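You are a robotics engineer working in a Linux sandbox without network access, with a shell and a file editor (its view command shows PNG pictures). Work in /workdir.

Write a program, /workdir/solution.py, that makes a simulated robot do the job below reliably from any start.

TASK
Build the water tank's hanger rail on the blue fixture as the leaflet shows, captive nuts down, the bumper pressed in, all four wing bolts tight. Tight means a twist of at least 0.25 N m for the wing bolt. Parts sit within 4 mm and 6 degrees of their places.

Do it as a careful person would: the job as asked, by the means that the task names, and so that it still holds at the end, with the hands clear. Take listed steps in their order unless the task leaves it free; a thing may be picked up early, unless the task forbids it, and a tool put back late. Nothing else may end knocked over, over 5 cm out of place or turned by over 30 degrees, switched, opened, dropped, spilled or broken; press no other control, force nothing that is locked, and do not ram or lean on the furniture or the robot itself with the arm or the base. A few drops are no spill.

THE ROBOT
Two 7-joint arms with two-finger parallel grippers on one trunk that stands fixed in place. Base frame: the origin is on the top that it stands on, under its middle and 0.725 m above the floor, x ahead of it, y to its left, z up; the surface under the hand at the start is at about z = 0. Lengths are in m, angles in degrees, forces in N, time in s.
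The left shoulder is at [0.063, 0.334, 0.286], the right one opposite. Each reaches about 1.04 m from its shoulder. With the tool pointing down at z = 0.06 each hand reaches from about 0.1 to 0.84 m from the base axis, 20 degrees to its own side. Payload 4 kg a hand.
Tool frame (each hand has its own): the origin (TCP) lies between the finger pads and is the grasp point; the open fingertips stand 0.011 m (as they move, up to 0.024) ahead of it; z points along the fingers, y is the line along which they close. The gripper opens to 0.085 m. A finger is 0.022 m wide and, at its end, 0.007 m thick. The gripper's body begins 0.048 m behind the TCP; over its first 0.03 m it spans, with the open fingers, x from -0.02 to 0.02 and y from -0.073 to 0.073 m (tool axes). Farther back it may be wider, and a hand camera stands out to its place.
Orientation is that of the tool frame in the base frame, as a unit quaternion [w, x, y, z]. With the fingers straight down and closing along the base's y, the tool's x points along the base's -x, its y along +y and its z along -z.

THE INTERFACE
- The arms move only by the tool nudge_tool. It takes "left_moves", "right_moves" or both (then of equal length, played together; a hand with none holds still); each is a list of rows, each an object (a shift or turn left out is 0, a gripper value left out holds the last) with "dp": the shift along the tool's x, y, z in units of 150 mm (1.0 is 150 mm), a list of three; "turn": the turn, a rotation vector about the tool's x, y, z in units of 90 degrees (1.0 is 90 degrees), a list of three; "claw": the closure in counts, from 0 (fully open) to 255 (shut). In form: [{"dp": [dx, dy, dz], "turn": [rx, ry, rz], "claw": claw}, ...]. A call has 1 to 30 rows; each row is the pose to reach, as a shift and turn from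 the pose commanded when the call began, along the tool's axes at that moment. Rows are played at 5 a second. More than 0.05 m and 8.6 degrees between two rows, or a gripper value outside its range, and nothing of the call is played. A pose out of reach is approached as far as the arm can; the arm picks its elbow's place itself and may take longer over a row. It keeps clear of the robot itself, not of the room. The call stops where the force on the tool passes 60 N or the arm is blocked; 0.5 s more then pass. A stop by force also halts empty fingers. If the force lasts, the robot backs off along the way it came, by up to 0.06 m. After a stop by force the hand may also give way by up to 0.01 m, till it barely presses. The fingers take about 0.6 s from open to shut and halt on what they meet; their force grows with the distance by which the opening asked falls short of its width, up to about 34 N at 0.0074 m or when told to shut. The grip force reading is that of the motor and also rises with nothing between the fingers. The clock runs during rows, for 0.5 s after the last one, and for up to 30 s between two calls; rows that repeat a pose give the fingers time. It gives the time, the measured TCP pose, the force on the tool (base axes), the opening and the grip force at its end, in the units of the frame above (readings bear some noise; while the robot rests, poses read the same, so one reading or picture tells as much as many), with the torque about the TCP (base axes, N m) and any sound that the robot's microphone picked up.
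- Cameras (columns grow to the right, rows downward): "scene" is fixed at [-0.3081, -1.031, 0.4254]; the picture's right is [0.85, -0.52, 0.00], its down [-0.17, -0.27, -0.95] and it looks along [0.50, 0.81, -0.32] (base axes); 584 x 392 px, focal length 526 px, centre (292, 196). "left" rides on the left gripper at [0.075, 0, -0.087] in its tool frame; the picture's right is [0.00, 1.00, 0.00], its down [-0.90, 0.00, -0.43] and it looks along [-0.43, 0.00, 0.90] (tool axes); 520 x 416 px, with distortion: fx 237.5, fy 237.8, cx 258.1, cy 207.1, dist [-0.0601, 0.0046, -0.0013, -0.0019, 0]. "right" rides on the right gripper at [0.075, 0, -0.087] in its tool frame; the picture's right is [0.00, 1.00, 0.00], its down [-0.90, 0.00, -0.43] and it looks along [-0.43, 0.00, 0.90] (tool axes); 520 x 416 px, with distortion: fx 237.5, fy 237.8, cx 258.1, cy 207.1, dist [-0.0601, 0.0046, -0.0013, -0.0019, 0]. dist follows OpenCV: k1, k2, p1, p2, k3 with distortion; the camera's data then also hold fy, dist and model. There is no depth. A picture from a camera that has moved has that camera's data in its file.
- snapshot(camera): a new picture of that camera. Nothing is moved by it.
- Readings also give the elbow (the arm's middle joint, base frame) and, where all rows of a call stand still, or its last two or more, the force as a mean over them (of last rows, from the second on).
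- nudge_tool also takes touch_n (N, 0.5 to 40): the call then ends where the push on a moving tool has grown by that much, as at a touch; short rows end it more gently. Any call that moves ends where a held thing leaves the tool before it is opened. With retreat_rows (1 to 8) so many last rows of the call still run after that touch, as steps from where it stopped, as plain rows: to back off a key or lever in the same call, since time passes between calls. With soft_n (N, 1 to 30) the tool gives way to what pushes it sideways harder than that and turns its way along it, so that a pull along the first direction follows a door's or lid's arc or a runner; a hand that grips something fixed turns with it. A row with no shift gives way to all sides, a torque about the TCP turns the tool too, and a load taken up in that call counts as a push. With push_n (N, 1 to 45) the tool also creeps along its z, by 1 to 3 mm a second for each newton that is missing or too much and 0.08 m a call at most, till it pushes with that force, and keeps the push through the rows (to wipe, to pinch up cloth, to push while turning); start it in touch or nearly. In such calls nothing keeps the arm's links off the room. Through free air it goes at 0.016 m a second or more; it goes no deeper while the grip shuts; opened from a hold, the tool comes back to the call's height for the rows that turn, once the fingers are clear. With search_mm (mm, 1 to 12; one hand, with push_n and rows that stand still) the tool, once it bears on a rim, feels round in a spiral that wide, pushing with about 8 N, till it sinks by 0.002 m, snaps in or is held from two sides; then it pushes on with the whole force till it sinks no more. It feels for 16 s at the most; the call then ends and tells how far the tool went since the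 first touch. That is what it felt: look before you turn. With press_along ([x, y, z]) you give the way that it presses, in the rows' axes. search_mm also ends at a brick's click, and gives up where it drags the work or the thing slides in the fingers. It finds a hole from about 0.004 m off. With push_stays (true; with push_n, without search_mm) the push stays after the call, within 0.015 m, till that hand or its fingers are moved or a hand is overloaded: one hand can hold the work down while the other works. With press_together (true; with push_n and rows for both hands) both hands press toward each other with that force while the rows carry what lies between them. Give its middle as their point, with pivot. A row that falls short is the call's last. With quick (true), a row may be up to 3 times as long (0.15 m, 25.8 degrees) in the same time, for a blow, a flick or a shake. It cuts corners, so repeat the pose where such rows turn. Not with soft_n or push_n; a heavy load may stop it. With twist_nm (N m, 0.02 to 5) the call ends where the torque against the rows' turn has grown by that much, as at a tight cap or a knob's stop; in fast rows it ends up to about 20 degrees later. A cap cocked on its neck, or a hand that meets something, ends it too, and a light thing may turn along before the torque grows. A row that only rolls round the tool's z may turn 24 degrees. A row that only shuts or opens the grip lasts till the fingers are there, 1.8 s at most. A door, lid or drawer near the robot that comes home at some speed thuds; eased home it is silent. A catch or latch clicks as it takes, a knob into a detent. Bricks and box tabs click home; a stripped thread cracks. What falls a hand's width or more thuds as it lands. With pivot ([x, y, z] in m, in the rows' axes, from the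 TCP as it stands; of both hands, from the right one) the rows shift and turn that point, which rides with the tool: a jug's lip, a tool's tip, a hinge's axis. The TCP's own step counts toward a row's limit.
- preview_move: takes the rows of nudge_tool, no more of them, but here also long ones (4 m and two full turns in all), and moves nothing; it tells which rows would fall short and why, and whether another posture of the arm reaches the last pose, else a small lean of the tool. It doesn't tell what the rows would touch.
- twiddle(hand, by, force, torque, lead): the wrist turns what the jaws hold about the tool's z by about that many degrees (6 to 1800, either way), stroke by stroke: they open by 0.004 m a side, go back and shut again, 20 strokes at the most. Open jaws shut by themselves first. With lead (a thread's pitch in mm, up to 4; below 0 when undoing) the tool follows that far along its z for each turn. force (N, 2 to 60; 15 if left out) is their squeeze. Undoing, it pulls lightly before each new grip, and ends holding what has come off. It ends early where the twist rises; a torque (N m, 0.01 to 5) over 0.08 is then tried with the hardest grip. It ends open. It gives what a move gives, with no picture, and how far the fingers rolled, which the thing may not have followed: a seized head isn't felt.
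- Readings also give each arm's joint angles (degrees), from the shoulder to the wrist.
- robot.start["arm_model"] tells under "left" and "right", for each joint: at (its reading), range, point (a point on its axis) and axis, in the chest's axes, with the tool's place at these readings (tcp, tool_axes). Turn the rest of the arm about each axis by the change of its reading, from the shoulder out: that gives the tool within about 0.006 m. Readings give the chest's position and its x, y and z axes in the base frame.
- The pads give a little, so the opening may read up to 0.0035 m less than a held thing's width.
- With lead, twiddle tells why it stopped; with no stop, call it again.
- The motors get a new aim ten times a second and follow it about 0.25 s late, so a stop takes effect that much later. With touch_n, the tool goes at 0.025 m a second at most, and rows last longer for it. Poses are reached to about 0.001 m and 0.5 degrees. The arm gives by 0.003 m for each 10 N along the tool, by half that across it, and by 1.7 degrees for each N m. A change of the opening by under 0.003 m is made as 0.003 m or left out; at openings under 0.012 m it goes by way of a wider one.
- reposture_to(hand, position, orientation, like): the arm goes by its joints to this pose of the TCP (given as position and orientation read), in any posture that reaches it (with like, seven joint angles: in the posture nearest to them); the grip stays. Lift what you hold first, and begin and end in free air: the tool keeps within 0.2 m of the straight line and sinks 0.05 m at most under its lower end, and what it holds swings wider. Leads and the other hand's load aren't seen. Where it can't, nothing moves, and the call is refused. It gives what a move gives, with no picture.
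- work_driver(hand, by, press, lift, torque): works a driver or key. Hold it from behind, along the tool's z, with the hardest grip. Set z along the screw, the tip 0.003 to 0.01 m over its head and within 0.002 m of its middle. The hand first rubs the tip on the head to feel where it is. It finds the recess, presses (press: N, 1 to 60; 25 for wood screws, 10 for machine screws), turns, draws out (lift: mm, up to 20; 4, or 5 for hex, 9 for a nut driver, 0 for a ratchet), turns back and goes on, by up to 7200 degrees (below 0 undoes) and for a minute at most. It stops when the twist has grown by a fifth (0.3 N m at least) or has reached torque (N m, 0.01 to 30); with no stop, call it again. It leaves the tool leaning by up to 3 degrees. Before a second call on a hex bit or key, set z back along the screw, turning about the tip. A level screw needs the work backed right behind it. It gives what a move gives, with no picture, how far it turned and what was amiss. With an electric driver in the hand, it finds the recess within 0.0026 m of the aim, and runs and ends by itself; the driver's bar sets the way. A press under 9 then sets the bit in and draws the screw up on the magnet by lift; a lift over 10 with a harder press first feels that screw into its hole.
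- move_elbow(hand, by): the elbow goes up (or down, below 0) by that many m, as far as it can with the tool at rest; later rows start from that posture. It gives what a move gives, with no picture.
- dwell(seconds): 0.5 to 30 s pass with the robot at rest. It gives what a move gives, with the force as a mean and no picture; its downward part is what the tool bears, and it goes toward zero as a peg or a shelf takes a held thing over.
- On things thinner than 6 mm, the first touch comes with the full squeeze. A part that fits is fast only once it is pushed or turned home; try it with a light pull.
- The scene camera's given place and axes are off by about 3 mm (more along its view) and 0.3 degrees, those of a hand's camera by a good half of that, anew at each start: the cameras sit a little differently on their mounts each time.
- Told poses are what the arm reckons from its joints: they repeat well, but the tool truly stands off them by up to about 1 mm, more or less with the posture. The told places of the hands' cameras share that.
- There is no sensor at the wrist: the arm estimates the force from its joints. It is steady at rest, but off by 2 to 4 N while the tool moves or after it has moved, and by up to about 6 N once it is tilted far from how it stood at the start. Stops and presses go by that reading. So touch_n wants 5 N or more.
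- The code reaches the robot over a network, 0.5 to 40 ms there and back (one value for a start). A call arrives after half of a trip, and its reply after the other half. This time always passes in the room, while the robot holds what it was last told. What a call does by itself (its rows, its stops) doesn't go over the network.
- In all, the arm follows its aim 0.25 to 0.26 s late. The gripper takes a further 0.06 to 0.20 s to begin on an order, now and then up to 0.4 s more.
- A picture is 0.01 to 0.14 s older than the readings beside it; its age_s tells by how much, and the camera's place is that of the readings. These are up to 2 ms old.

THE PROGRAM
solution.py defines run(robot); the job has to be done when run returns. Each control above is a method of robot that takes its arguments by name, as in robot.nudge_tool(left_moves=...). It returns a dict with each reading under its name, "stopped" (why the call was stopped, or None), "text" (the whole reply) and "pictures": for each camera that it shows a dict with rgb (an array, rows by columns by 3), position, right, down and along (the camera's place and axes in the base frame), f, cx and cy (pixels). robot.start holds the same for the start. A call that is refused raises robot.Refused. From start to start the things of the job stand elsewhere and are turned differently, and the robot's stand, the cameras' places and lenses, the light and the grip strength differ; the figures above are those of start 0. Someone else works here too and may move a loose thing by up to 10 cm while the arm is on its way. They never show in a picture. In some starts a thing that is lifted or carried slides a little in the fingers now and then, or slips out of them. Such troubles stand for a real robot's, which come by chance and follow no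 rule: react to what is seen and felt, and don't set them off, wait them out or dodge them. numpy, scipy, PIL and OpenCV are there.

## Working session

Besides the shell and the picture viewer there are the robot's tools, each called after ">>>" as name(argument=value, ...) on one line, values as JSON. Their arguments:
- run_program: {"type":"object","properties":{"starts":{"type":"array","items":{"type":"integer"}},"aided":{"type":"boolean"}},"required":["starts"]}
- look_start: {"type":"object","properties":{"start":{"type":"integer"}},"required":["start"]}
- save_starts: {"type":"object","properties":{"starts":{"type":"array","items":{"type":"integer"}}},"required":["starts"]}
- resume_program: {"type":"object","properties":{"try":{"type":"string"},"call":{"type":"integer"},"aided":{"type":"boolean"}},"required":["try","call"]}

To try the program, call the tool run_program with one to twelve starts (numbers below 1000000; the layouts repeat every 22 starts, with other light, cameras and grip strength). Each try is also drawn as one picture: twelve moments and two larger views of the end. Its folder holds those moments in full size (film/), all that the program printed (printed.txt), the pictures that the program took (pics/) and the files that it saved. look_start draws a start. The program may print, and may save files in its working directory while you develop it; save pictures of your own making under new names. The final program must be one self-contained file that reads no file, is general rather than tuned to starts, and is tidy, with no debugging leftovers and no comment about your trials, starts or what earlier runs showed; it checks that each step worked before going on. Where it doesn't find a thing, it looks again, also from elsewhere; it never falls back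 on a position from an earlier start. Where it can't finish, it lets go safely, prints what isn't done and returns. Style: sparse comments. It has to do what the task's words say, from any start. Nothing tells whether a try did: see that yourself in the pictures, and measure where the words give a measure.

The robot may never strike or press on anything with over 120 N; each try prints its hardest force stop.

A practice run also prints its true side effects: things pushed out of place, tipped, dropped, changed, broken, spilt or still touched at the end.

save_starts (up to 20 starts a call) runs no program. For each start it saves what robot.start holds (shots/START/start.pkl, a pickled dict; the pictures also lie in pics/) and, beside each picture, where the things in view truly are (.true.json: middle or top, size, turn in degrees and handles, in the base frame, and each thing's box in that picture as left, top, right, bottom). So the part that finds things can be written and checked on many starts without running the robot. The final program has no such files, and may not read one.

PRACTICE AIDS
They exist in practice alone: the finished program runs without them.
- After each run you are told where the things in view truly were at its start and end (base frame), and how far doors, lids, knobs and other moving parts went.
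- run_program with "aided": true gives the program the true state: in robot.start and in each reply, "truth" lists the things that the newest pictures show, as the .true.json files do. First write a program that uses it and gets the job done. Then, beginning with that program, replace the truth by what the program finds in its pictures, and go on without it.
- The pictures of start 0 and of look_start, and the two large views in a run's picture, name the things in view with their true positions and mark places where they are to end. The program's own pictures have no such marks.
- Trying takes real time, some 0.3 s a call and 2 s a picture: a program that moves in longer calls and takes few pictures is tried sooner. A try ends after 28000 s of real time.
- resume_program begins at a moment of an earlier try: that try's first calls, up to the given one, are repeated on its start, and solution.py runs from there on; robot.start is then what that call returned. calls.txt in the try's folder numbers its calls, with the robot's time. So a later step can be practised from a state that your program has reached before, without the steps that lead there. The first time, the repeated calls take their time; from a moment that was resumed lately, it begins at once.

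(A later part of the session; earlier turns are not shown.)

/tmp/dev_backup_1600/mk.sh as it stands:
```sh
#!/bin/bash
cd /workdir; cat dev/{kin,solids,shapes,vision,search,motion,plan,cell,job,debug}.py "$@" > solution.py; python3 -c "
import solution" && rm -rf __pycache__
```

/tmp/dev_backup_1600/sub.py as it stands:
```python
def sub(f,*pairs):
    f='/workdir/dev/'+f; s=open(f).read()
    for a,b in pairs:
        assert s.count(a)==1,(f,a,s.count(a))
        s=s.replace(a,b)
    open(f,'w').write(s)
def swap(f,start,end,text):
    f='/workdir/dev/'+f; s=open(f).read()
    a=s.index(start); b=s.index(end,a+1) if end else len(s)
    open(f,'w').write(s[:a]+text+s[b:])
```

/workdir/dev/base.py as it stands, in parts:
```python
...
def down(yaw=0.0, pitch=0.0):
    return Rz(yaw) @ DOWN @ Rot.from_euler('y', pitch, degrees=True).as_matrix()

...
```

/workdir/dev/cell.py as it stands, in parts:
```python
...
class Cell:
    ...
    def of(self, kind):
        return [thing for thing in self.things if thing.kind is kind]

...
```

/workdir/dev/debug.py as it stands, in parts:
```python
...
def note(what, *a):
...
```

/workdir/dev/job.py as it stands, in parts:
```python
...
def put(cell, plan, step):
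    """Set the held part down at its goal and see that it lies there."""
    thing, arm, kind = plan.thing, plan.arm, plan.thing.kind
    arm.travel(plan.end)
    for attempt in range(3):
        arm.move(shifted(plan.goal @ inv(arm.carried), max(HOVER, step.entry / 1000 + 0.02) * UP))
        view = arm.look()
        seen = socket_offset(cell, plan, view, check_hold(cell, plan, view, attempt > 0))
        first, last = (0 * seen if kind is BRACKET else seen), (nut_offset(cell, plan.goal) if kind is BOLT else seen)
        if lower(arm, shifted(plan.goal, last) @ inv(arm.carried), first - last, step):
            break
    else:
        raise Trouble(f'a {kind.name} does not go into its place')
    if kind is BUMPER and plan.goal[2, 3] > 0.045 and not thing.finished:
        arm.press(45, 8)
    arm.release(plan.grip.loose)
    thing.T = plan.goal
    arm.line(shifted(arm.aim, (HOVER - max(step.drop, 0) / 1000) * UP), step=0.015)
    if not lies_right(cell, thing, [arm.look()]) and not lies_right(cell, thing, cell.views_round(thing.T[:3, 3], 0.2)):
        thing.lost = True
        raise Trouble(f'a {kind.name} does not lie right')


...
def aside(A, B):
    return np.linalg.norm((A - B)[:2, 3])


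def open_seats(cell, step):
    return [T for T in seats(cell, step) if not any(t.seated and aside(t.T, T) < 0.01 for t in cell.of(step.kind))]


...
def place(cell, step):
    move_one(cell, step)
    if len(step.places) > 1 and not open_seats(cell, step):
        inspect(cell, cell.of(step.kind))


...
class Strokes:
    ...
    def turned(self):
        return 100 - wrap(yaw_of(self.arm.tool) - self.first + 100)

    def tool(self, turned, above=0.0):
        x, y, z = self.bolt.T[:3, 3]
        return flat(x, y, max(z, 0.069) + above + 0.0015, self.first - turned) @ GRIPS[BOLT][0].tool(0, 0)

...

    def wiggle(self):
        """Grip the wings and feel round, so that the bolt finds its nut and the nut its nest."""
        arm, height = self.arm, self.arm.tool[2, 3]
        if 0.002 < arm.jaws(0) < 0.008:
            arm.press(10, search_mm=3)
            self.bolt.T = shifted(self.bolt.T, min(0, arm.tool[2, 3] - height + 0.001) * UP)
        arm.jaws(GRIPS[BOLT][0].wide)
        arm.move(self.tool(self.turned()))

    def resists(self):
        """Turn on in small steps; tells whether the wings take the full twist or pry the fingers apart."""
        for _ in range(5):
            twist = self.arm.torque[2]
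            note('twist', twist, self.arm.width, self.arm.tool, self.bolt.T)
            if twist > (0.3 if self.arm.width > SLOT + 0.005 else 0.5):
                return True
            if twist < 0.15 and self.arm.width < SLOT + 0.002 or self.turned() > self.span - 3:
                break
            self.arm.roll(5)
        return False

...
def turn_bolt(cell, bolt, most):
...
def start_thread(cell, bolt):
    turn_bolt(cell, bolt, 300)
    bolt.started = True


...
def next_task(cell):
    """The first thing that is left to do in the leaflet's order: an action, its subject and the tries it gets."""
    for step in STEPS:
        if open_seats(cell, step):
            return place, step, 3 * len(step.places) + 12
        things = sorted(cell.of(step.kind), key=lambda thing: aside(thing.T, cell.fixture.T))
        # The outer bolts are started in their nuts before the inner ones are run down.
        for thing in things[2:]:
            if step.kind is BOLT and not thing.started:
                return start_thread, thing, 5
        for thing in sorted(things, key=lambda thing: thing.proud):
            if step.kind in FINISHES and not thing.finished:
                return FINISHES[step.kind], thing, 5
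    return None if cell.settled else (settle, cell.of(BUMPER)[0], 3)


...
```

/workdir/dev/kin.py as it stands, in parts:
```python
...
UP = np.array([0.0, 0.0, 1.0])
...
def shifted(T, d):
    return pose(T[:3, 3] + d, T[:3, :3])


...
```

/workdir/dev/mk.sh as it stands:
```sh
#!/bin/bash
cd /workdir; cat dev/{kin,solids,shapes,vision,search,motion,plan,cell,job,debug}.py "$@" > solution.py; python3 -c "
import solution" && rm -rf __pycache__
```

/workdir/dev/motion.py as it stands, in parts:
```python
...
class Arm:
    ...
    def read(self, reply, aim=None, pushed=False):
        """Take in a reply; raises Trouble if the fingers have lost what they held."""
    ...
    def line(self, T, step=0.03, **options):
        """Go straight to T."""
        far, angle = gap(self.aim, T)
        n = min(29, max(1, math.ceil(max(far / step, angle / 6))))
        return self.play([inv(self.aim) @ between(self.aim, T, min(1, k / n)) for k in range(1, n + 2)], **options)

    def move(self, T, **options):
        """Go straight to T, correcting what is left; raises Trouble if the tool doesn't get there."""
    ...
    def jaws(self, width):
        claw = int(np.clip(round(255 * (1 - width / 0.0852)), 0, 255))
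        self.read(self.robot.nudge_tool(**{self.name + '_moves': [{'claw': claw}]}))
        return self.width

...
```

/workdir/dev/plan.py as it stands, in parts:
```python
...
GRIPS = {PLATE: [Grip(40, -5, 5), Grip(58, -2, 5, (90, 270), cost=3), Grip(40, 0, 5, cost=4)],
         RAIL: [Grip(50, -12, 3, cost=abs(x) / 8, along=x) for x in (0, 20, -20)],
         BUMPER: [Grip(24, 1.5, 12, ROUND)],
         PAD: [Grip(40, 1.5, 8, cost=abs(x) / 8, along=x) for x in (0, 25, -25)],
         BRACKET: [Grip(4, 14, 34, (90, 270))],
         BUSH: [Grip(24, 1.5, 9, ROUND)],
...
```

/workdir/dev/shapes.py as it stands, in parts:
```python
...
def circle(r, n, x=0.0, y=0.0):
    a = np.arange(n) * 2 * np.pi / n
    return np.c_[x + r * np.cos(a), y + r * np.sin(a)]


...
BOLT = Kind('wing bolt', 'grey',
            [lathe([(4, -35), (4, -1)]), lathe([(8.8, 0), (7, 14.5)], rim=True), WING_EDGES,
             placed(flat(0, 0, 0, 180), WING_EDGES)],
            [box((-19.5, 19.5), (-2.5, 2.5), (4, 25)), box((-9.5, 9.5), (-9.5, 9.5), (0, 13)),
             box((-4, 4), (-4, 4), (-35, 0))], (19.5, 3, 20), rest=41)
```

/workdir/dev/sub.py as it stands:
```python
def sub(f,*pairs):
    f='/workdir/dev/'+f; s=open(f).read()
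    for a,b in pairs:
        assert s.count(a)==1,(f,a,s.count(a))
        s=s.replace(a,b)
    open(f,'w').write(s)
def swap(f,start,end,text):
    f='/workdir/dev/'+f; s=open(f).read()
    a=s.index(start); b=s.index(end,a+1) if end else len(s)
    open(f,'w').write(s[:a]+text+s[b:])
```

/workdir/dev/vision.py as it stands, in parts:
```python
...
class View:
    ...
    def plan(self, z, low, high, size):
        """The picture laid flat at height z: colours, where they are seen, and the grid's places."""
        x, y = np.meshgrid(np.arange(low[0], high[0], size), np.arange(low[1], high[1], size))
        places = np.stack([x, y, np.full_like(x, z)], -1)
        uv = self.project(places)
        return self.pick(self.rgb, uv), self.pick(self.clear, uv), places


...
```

```bash
cd /workdir/dev; python3 - <<'E'
exec(open('/workdir/dev/sub.py').read())
swap('job.py','    def wiggle(self):','    def resists(self):','''    def wiggle(self):
        """Lift a raised bolt a little and lower it at places round about, till its nut drops back into the nest."""
        arm = self.arm
        if 0.002 < arm.jaws(0) < 0.008:
            start = arm.tool
            for x, y in np.vstack([(0, 0), circle(1.5, 6), circle(3, 8)[::-1]]) / 1000:
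                arm.line(shifted(start, np.array([x, y, 0.002])), step=0.002)
                arm.line(shifted(start, np.array([x, y, -0.011])), step=0.002, touch_n=7)
                sunk = (start - arm.tool)[2, 3]
                note('wiggle', x, y, sunk)
                if sunk > 0.005:
                    self.bolt.T = shifted(self.bolt.T, (0.001 - sunk) * UP)
                    break
        arm.jaws(GRIPS[BOLT][0].wide)
        arm.move(self.tool(self.turned()))

''')
sub('job.py',
('''        if open_seats(cell, step):
            return place, step, 3 * len(step.places) + 12
        things = sorted(cell.of(step.kind), key=lambda thing: aside(thing.T, cell.fixture.T))
        # The outer bolts are started in their nuts before the inner ones are run down.
        for thing in things[2:]:
            if step.kind is BOLT and not thing.started:
                return start_thread, thing, 5
        for thing in sorted(things, key=lambda thing: thing.proud):
''','''        things = sorted(cell.of(step.kind), key=lambda thing: (thing.proud, aside(thing.T, cell.fixture.T)))
        for thing in things:
            if step.kind is BOLT and thing.seated and not thing.started:
                return start_thread, thing, 5
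        if open_seats(cell, step):
            return place, step, 3 * len(step.places) + 12
        for thing in things:
'''),
('''    turn_bolt(cell, bolt, 300)''','''    """Give a bolt its first turn, after which it can't jump out while the others are worked on."""
    turn_bolt(cell, bolt, 270)'''),
('''    thing.T = plan.goal
''','''    thing.T, thing.started = plan.goal, False
'''),
('''    if len(step.places) > 1 and not open_seats(cell, step):''','''    if len(step.places) > 1 and step.kind is not BOLT and not open_seats(cell, step):'''))
E
./mk.sh
```

```text
(no output)
```

>>> run_program(starts=[132,133,134,138], aided=true)

```text
start 132: the program ran to its end; ended at 1599 s after 848 calls; force stops 0; side effects: none; picture: runs/052_start132/film.png
truly, at the start (base frame, m): welded anchor plate middle [0.106, 0.203, 0.021], turned -99.0 degrees; welded anchor plate middle [0.185, 0.191, 0.021], turned -99.0 degrees; welded anchor plate middle [0.172, 0.102, 0.021], turned -99.0 degrees; channel rail middle [0.355, -0.212, 0.009], turned -86.0 degrees; rubber pad middle [0.347, 0.109, 0.004], turned -91.0 degrees; strap bracket middle [0.285, -0.484, 0.017], turned -83.0 degrees; rubber pad middle [0.407, 0.115, 0.004], turned -91.0 degrees; strap bracket middle [0.423, -0.523, 0.017], turned -71.0 degrees; flanged bush middle [0.128, -0.421, 0.03], turned -114.0 degrees; flanged bush middle [0.105, -0.47, 0.03], turned -114.0 degrees; flanged bush middle [0.083, -0.519, 0.03], turned -114.0 degrees; flanged bush middle [0.061, -0.568, 0.03], turned -114.0 degrees; wing bolt middle [0.184, -0.446, 0.036], turned -114.0 degrees; wing bolt middle [0.162, -0.495, 0.036], turned -114.0 degrees; wing bolt middle [0.139, -0.545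, 0.036], turned -114.0 degrees; wing bolt middle [0.117, -0.594, 0.036], turned -114.0 degrees
truly, at the end (base frame, m): channel rail middle [0.21, -0.186, 0.04], turned -90.0 degrees; rubber pad middle [0.21, -0.096, 0.053], turned -90.0 degrees; strap bracket middle [0.21, -0.275, 0.074], turned -92.0 degrees; rubber pad middle [0.21, -0.276, 0.053], turned -91.0 degrees; strap bracket middle [0.21, -0.096, 0.074], turned 90.0 degrees; flanged bush middle [0.209, -0.321, 0.06], turned -99.0 degrees; flanged bush middle [0.211, -0.14, 0.06], turned -75.0 degrees; flanged bush middle [0.211, -0.23, 0.06], turned -77.0 degrees; wing bolt middle [0.209, -0.32, 0.064], turned -157.0 degrees; wing bolt middle [0.21, -0.23, 0.064], turned -48.0 degrees; wing bolt middle [0.211, -0.14, 0.064], turned -39.0 degrees; rubber bumper middle [0.21, -0.186, 0.054], turned 108.0 degrees; parts board middle [0.121, -0.507, 0.015], turned -114.0 degrees; parts board middle [0.269, -0.617, 0.008], turned -72.0 degrees; carton of tank straps middle [0.565, 0.225, 0.05], turned -92.0 degrees; parts board middle [0.139, 0.152, 0.012], turned -99.0 degrees
The hanger rail is built and its bolts are tight.

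start 133: the program ran to its end; ended at 1676 s after 853 calls; force stops 0; side effects: none; picture: runs/052_start133/film.png
truly, at the start (base frame, m): welded anchor plate middle [0.229, 0.598, 0.021], turned -116.0 degrees; welded anchor plate middle [0.189, 0.518, 0.021], turned -116.0 degrees; channel rail middle [0.355, 0.246, 0.009], turned -88.0 degrees; rubber pad middle [0.321, 0.529, 0.004], turned -102.0 degrees; strap bracket middle [0.328, -0.036, 0.017], turned -97.0 degrees; rubber pad middle [0.42, 0.565, 0.004], turned -85.0 degrees; strap bracket middle [0.427, -0.111, 0.017], turned -108.0 degrees; flanged bush middle [0.178, -0.042, 0.03], turned -108.0 degrees; flanged bush middle [0.161, -0.094, 0.03], turned -108.0 degrees; flanged bush middle [0.144, -0.145, 0.03], turned -108.0 degrees; flanged bush middle [0.127, -0.196, 0.03], turned -108.0 degrees; wing bolt middle [0.236, -0.062, 0.036], turned -108.0 degrees; wing bolt middle [0.22, -0.113, 0.036], turned -108.0 degrees; wing bolt middle [0.203, -0.164, 0.036], turned -108.0 degrees; wing bolt middle [0.186, -0.216, 0.036], turned -108.0 degrees; rubber bumper middle [0.341, -0.184, 0.021], turned -124.0 degrees
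truly, at the end (base frame, m): channel rail middle [0.21, 0.215, 0.04], turned -90.0 degrees; rubber pad middle [0.21, 0.125, 0.053], turned 91.0 degrees; strap bracket middle [0.209, 0.125, 0.074], turned -89.0 degrees; rubber pad middle [0.211, 0.304, 0.053], turned 90.0 degrees; strap bracket middle [0.21, 0.305, 0.074], turned 91.0 degrees; flanged bush middle [0.209, 0.169, 0.06], turned -112.0 degrees; flanged bush middle [0.211, 0.26, 0.06], turned -164.0 degrees; flanged bush middle [0.21, 0.35, 0.06], turned -173.0 degrees; flanged bush middle [0.21, 0.08, 0.06], turned -167.0 degrees; wing bolt middle [0.211, 0.261, 0.064], turned -117.0 degrees; wing bolt middle [0.209, 0.08, 0.064], turned -115.0 degrees; wing bolt middle [0.21, 0.35, 0.064], turned 105.0 degrees; wing bolt middle [0.21, 0.169, 0.064], turned 161.0 degrees; rubber bumper middle [0.21, 0.215, 0.054], turned -108.0 degrees; parts board middle [0.173, 0.576, 0.012], turned -116.0 degrees; parts board middle [0.341, -0.184, 0.008], turned -124.0 degrees
The hanger rail is built and its bolts are tight.

start 134: the program ran to its end; ended at 1603 s after 844 calls; force stops 0; side effects: none; picture: runs/052_start134/film.png
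truly, at the start (base frame, m): welded anchor plate middle [0.102, 0.588, 0.021], turned -119.0 degrees; welded anchor plate middle [0.058, 0.509, 0.021], turned -119.0 degrees; channel rail middle [0.311, 0.176, 0.009], turned -87.0 degrees; rubber pad middle [0.302, 0.437, 0.004], turned -67.0 degrees; strap bracket middle [0.298, -0.088, 0.017], turned -93.0 degrees; rubber pad middle [0.409, 0.392, 0.004], turned -89.0 degrees; strap bracket middle [0.394, -0.066, 0.017], turned -89.0 degrees; flanged bush middle [0.159, -0.066, 0.03], turned -92.0 degrees; flanged bush middle [0.157, -0.12, 0.03], turned -92.0 degrees; flanged bush middle [0.156, -0.174, 0.03], turned -92.0 degrees; flanged bush middle [0.154, -0.227, 0.03], turned -92.0 degrees; wing bolt middle [0.221, -0.067, 0.036], turned -92.0 degrees; wing bolt middle [0.219, -0.121, 0.036], turned -92.0 degrees; wing bolt middle [0.218, -0.175, 0.036], turned -92.0 degrees; wing bolt middle [0.216, -0.229, 0.036], turned -92.0 degrees; rubber bumper middle [0.391, -0.206, 0.021], turned -75.0 degrees
truly, at the end (base frame, m): channel rail middle [0.21, 0.216, 0.04], turned -90.0 degrees; rubber pad middle [0.21, 0.126, 0.053], turned -90.0 degrees; strap bracket middle [0.211, 0.305, 0.074], turned 90.0 degrees; rubber pad middle [0.211, 0.306, 0.053], turned -90.0 degrees; strap bracket middle [0.21, 0.125, 0.074], turned -91.0 degrees; flanged bush middle [0.21, 0.26, 0.06], turned -140.0 degrees; flanged bush middle [0.211, 0.35, 0.06], turned 175.0 degrees; flanged bush middle [0.21, 0.08, 0.06], turned -104.0 degrees; flanged bush middle [0.211, 0.17, 0.06], turned -151.0 degrees; wing bolt middle [0.21, 0.17, 0.064], turned -95.0 degrees; wing bolt middle [0.209, 0.26, 0.064], turned -103.0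 degrees; wing bolt middle [0.21, 0.35, 0.064], turned 109.0 degrees; wing bolt middle [0.21, 0.08, 0.064], turned -141.0 degrees; rubber bumper middle [0.21, 0.216, 0.054], turned -76.0 degrees; parts board middle [0.115, 0.529, 0.012], turned -119.0 degrees; parts board middle [0.391, -0.206, 0.008], turned -75.0 degrees
The hanger rail is built and its bolts are tight.

start 138: the program ran to its end; ended at 1640 s after 845 calls; force stops 0; side effects: none; picture: runs/052_start138/film.png
truly, at the start (base frame, m): welded anchor plate middle [0.102, 0.577, 0.021], turned -62.0 degrees; welded anchor plate middle [0.215, 0.535, 0.021], turned -62.0 degrees; channel rail middle [0.314, 0.252, 0.009], turned -95.0 degrees; rubber pad middle [0.328, 0.542, 0.004], turned -85.0 degrees; strap bracket middle [0.312, -0.045, 0.017], turned -104.0 degrees; rubber pad middle [0.397, 0.537, 0.004], turned -93.0 degrees; strap bracket middle [0.435, -0.096, 0.017], turned -77.0 degrees; flanged bush middle [0.173, -0.023, 0.03], turned -108.0 degrees; flanged bush middle [0.156, -0.074, 0.03], turned -108.0 degrees; flanged bush middle [0.14, -0.125, 0.03], turned -108.0 degrees; flanged bush middle [0.123, -0.177, 0.03], turned -108.0 degrees; wing bolt middle [0.232, -0.042, 0.036], turned -108.0 degrees; wing bolt middle [0.215, -0.093, 0.036], turned -108.0 degrees; wing bolt middle [0.199, -0.144, 0.036], turned -108.0 degrees; wing bolt middle [0.182, -0.196, 0.036], turned -108.0 degrees; rubber bumper middle [0.349, -0.187, 0.021], turned -80.0 degrees
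truly, at the end (base frame, m): channel rail middle [0.21, 0.214, 0.04], turned -90.0 degrees; rubber pad middle [0.21, 0.304, 0.053], turned 89.0 degrees; strap bracket middle [0.209, 0.124, 0.074], turned -90.0 degrees; rubber pad middle [0.209, 0.124, 0.053], turned -89.0 degrees; strap bracket middle [0.211, 0.305, 0.074], turned -90.0 degrees; flanged bush middle [0.209, 0.17, 0.06], turned -118.0 degrees; flanged bush middle [0.21, 0.26, 0.06], turned -164.0 degrees; flanged bush middle [0.21, 0.35, 0.06], turned 164.0 degrees; flanged bush middle [0.21, 0.08, 0.06], turned -134.0 degrees; wing bolt middle [0.209, 0.26, 0.064], turned -119.0 degrees; wing bolt middle [0.21, 0.17, 0.064], turned -98.0 degrees; wing bolt middle [0.21, 0.35, 0.064], turned 119.0 degrees; wing bolt middle [0.21, 0.08, 0.064], turned -170.0 degrees; rubber bumper middle [0.21, 0.214, 0.054], turned -80.0 degrees; parts board middle [0.159, 0.556, 0.012], turned -62.0 degrees; parts board middle [0.348, -0.188, 0.008], turned -80.0 degrees
The hanger rail is built and its bolts are tight.
```

```bash
cd /workdir; ls; ls dev; wc -l dev/*.py solution.py; cat dev/mk.sh; cat dev/ev.sh
```

```text
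dev
pics
runs
shots
show.py
solution.py
start0
all.sh
base.py
cell.py
debug.py
dr.py
drop.py
ev.sh
fake.py
flip.py
geo.py
job.py
jolt.py
kin.py
mk.sh
mont.py
motion.py
off.py
plan.py
pops.py
pv.py
search.py
shapes.py
show.sh
solids.py
sub.py
te.py
th.py
th2.py
th3.py
tl.py
tp.py
ts.py
ts2.py
ts3.py
tt.py
tv.py
vision.py
x1.py
xbase.py
    56 dev/base.py
   201 dev/cell.py
   100 dev/debug.py
    14 dev/dr.py
    38 dev/drop.py
    16 dev/fake.py
    44 dev/flip.py
    37 dev/geo.py
   604 dev/job.py
    23 dev/jolt.py
   159 dev/kin.py
    12 dev/mont.py
   305 dev/motion.py
    11 dev/off.py
   239 dev/plan.py
    14 dev/pops.py
     7 dev/pv.py
   166 dev/search.py
   159 dev/shapes.py
    90 dev/solids.py
    10 dev/sub.py
    46 dev/te.py
    20 dev/th.py
     4 dev/th2.py
    37 dev/th3.py
     6 dev/tl.py
    66 dev/tp.py
    21 dev/ts.py
    24 dev/ts2.py
    14 dev/ts3.py
    18 dev/tt.py
    67 dev/tv.py
   250 dev/vision.py
     1 dev/x1.py
    44 dev/xbase.py
  2273 solution.py
  5196 total
#!/bin/bash
cd /workdir; cat dev/{kin,solids,shapes,vision,search,motion,plan,cell,job,debug}.py "$@" > solution.py; python3 -c "
import solution" && rm -rf __pycache__
#!/bin/bash
for d in /workdir/runs/$1*; do echo "== $(basename $d)"; grep "^\*\|^Stop\|Error\|REFUSED\|heard: [^s]" $d/out.txt | grep -v "light\|refit\|checkpoint\|twist\|short\|suspect\|SLIPPED\|slipped from" | awk '/\] plan/{if(show>0){print;show--};next}{print;show=1}' | sed 's/truth-est//; s/ cost.*//; s/^\* //' | cut -c1-${2:-140}; done
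```

```bash
cd /workdir; dev/ev.sh 052 200 2>&1 | head -120
```

```text
== 052_start132
[c286 p57] square left 0 0.0250
[c296 p58] square left 0 0.0250
[c306 p59] plan bush right lean -30 grip 24 from (126.4 -420.7 30.0|65.6 t0.0) to (210.1 -319.7 61.0|90.0 t0.0)
[c413 p79] wings (209.9 -229.5 77.7|165.3 t0.2) 0.6335 6
[c430 p79] plan wing bolt left lean 22 grip 4 from (182.8 -446.4 41.0|65.6 t0.0) to (210.1 -319.7 78.0|45.0 t0.0)
[c456 p84] wings (210.3 -319.6 77.9|44.6 t0.4) 0.6263 6
[c468 p84] plan wing bolt right lean -12 grip 4 from (138.1 -544.7 41.0|65.6 t0.0) to (210.1 -139.7 78.0|165.0 t0.0)
[c497 p89] wings (210.6 -139.4 78.5|165.4 t0.4) 0.7360 6
[c509 p89] plan wing bolt right lean 0 grip 4 from (115.8 -593.8 41.0|65.6 t0.0) to (210.1 -49.7 78.0|-150.0 t0.0)
[c538 p94] wings (210.1 -49.0 77.8|-149.2 t0.4) 0.6326 6
[c559 p96] wings (210.1 -139.5 76.2|-141.2 t0.4) 0.7202 6
[c626 p98] wings (210.2 -229.6 77.1|-85.0 t0.4) 0.6359 6
[c698 p100] wings (210.2 -49.5 75.4|-137.8 t0.3) 0.7218 6
[c774 p102] wings (209.8 -319.3 77.1|-88.5 t0.1) 0.5895 6
[c842 p102] proud -0.0010
== 052_start133
[c207 p39] searched -0.0014
[c221 p43] plan bracket right lean 0 grip 4 from (427.6 -111.3 0.0|72.1 t0.0) to (210.6 304.2 57.0|-90.1 t0.0)
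[c270 p52] square right 0 0.0250
[c281 p53] square right 0 -0.0250
[c291 p54] plan bush right lean -12 grip 24 from (142.9 -145.6 30.0|71.8 t0.0) to (210.7 349.2 61.0|-30.1 t0.0)
[c399 p74] wings (209.6 350.3 76.5|-29.5 t0.5) 0.7033 6
[c416 p74] plan wing bolt left lean 12 grip 4 from (184.9 -216.3 41.0|71.8 t0.0) to (210.3 169.2 78.0|14.9 t0.0)
[c448 p79] wings (210.3 168.4 76.4|14.6 t0.6) 0.7361 6
[c468 p79] plan wing bolt right lean 0 grip 4 from (218.7 -113.7 41.0|71.8 t0.0) to (210.1 79.2 78.0|104.9 t0.0)
[c493 p84] wings (210.9 79.2 77.4|104.4 t0.5) 0.7649 6
[c505 p84] plan wing bolt right lean 0 grip 4 from (235.6 -62.4 41.0|71.8 t0.0) to (210.5 259.2 78.0|89.9 t0.0)
[c530 p89] wings (210.7 259.1 76.9|90.0 t0.6) 0.7489 6
[c551 p91] wings (210.0 260.8 76.6|-76.6 t0.5) 0.6978 6
[c626 p93] wings (209.4 168.5 73.7|13.7 t0.5) 0.7338 6
[c699 p95] wings (210.5 79.6 78.6|0.8 t0.3) 0.5957 6
[c776 p97] wings (210.3 349.7 76.6|-50.7 t0.4) 0.7115 6
[c846 p97] proud -0.0006
== 052_start134
[c265 p52] square right 0 -0.0250
[c276 p53] square right 0 0.0250
[c286 p54] plan bush left lean -12 grip 24 from (154.3 -227.9 30.0|88.3 t0.0) to (210.5 169.6 61.0|60.0 t0.0)
[c399 p74] wings (211.1 348.8 77.8|-30.1 t0.3) 0.6881 6
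[c416 p74] plan wing bolt right lean 0 grip 4 from (219.6 -121.9 41.0|88.3 t0.0) to (210.4 259.6 78.0|120.0 t0.0)
[c442 p79] wings (210.7 259.0 77.8|119.7 t0.1) 0.7394 6
[c459 p79] plan wing bolt left lean 0 grip 4 from (216.3 -229.8 41.0|88.3 t0.0) to (210.5 79.6 78.0|75.0 t0.0)
[c490 p84] wings (210.9 79.6 78.4|74.3 t0.4) 0.6941 6
[c507 p84] plan wing bolt right lean 0 grip 4 from (221.2 -67.9 41.0|88.3 t0.0) to (210.5 169.6 78.0|135.0 t0.0)
[c532 p89] wings (211.6 170.4 78.5|135.7 t0.2) 0.6627 6
[c552 p91] wings (210.3 259.3 76.4|-70.6 t0.1) 0.7081 6
[c627 p93] wings (211.5 170.0 76.4|95.8 t0.3) 0.7382 6
[c697 p95] wings (211.7 349.9 77.5|-53.8 t0.3) 0.6459 6
[c775 p97] wings (211.1 79.1 75.4|-0.2 t0.6) 0.7021 6
[c837 p97] proud 0.0005
== 052_start138
[c62 p15] searched 0.0002
[c65 p16] plan plate right lean 30 grip 40 from (143.4 497.7 25.0|117.7 t0.0) to (210.2 259.4 41.0|89.9 t0.0)
[c271 p52] square left 0 -0.0250
[c280 p53] square right 0 0.0250
[c293 p54] plan bush right lean -12 grip 24 from (138.5 -126.1 30.0|72.2 t0.0) to (210.4 349.4 61.0|-30.1 t0.0)
[c401 p74] wings (209.1 348.3 77.0|-30.3 t0.4) 0.6694 6
[c418 p74] plan wing bolt left lean 12 grip 4 from (181.1 -196.5 41.0|72.2 t0.0) to (209.9 79.4 78.0|59.9 t0.0)
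[c450 p79] wings (210.3 78.8 77.8|60.8 t0.5) 0.7351 6
[c467 p79] plan wing bolt right lean 0 grip 4 from (230.5 -42.2 41.0|72.2 t0.0) to (210.2 259.4 78.0|89.9 t0.0)
[c492 p84] wings (210.3 259.9 77.7|89.5 t0.5) 0.6448 6
[c504 p84] plan wing bolt right lean 0 grip 4 from (214.0 -93.6 41.0|72.2 t0.0) to (210.1 169.4 78.0|119.9 t0.0)
[c529 p89] wings (210.8 169.1 77.9|120.2 t0.2) 0.6560 6
[c549 p91] wings (210.6 168.8 75.0|12.5 t0.3) 0.6515 6
[c623 p93] wings (209.8 260.0 77.6|-69.2 t0.4) 0.6455 6
[c699 p95] wings (210.4 79.6 74.6|2.7 t0.6) 0.6500 6
[c773 p97] wings (210.1 349.8 76.3|-53.7 t0.4) 0.6752 6
[c838 p97] proud -0.0008
```

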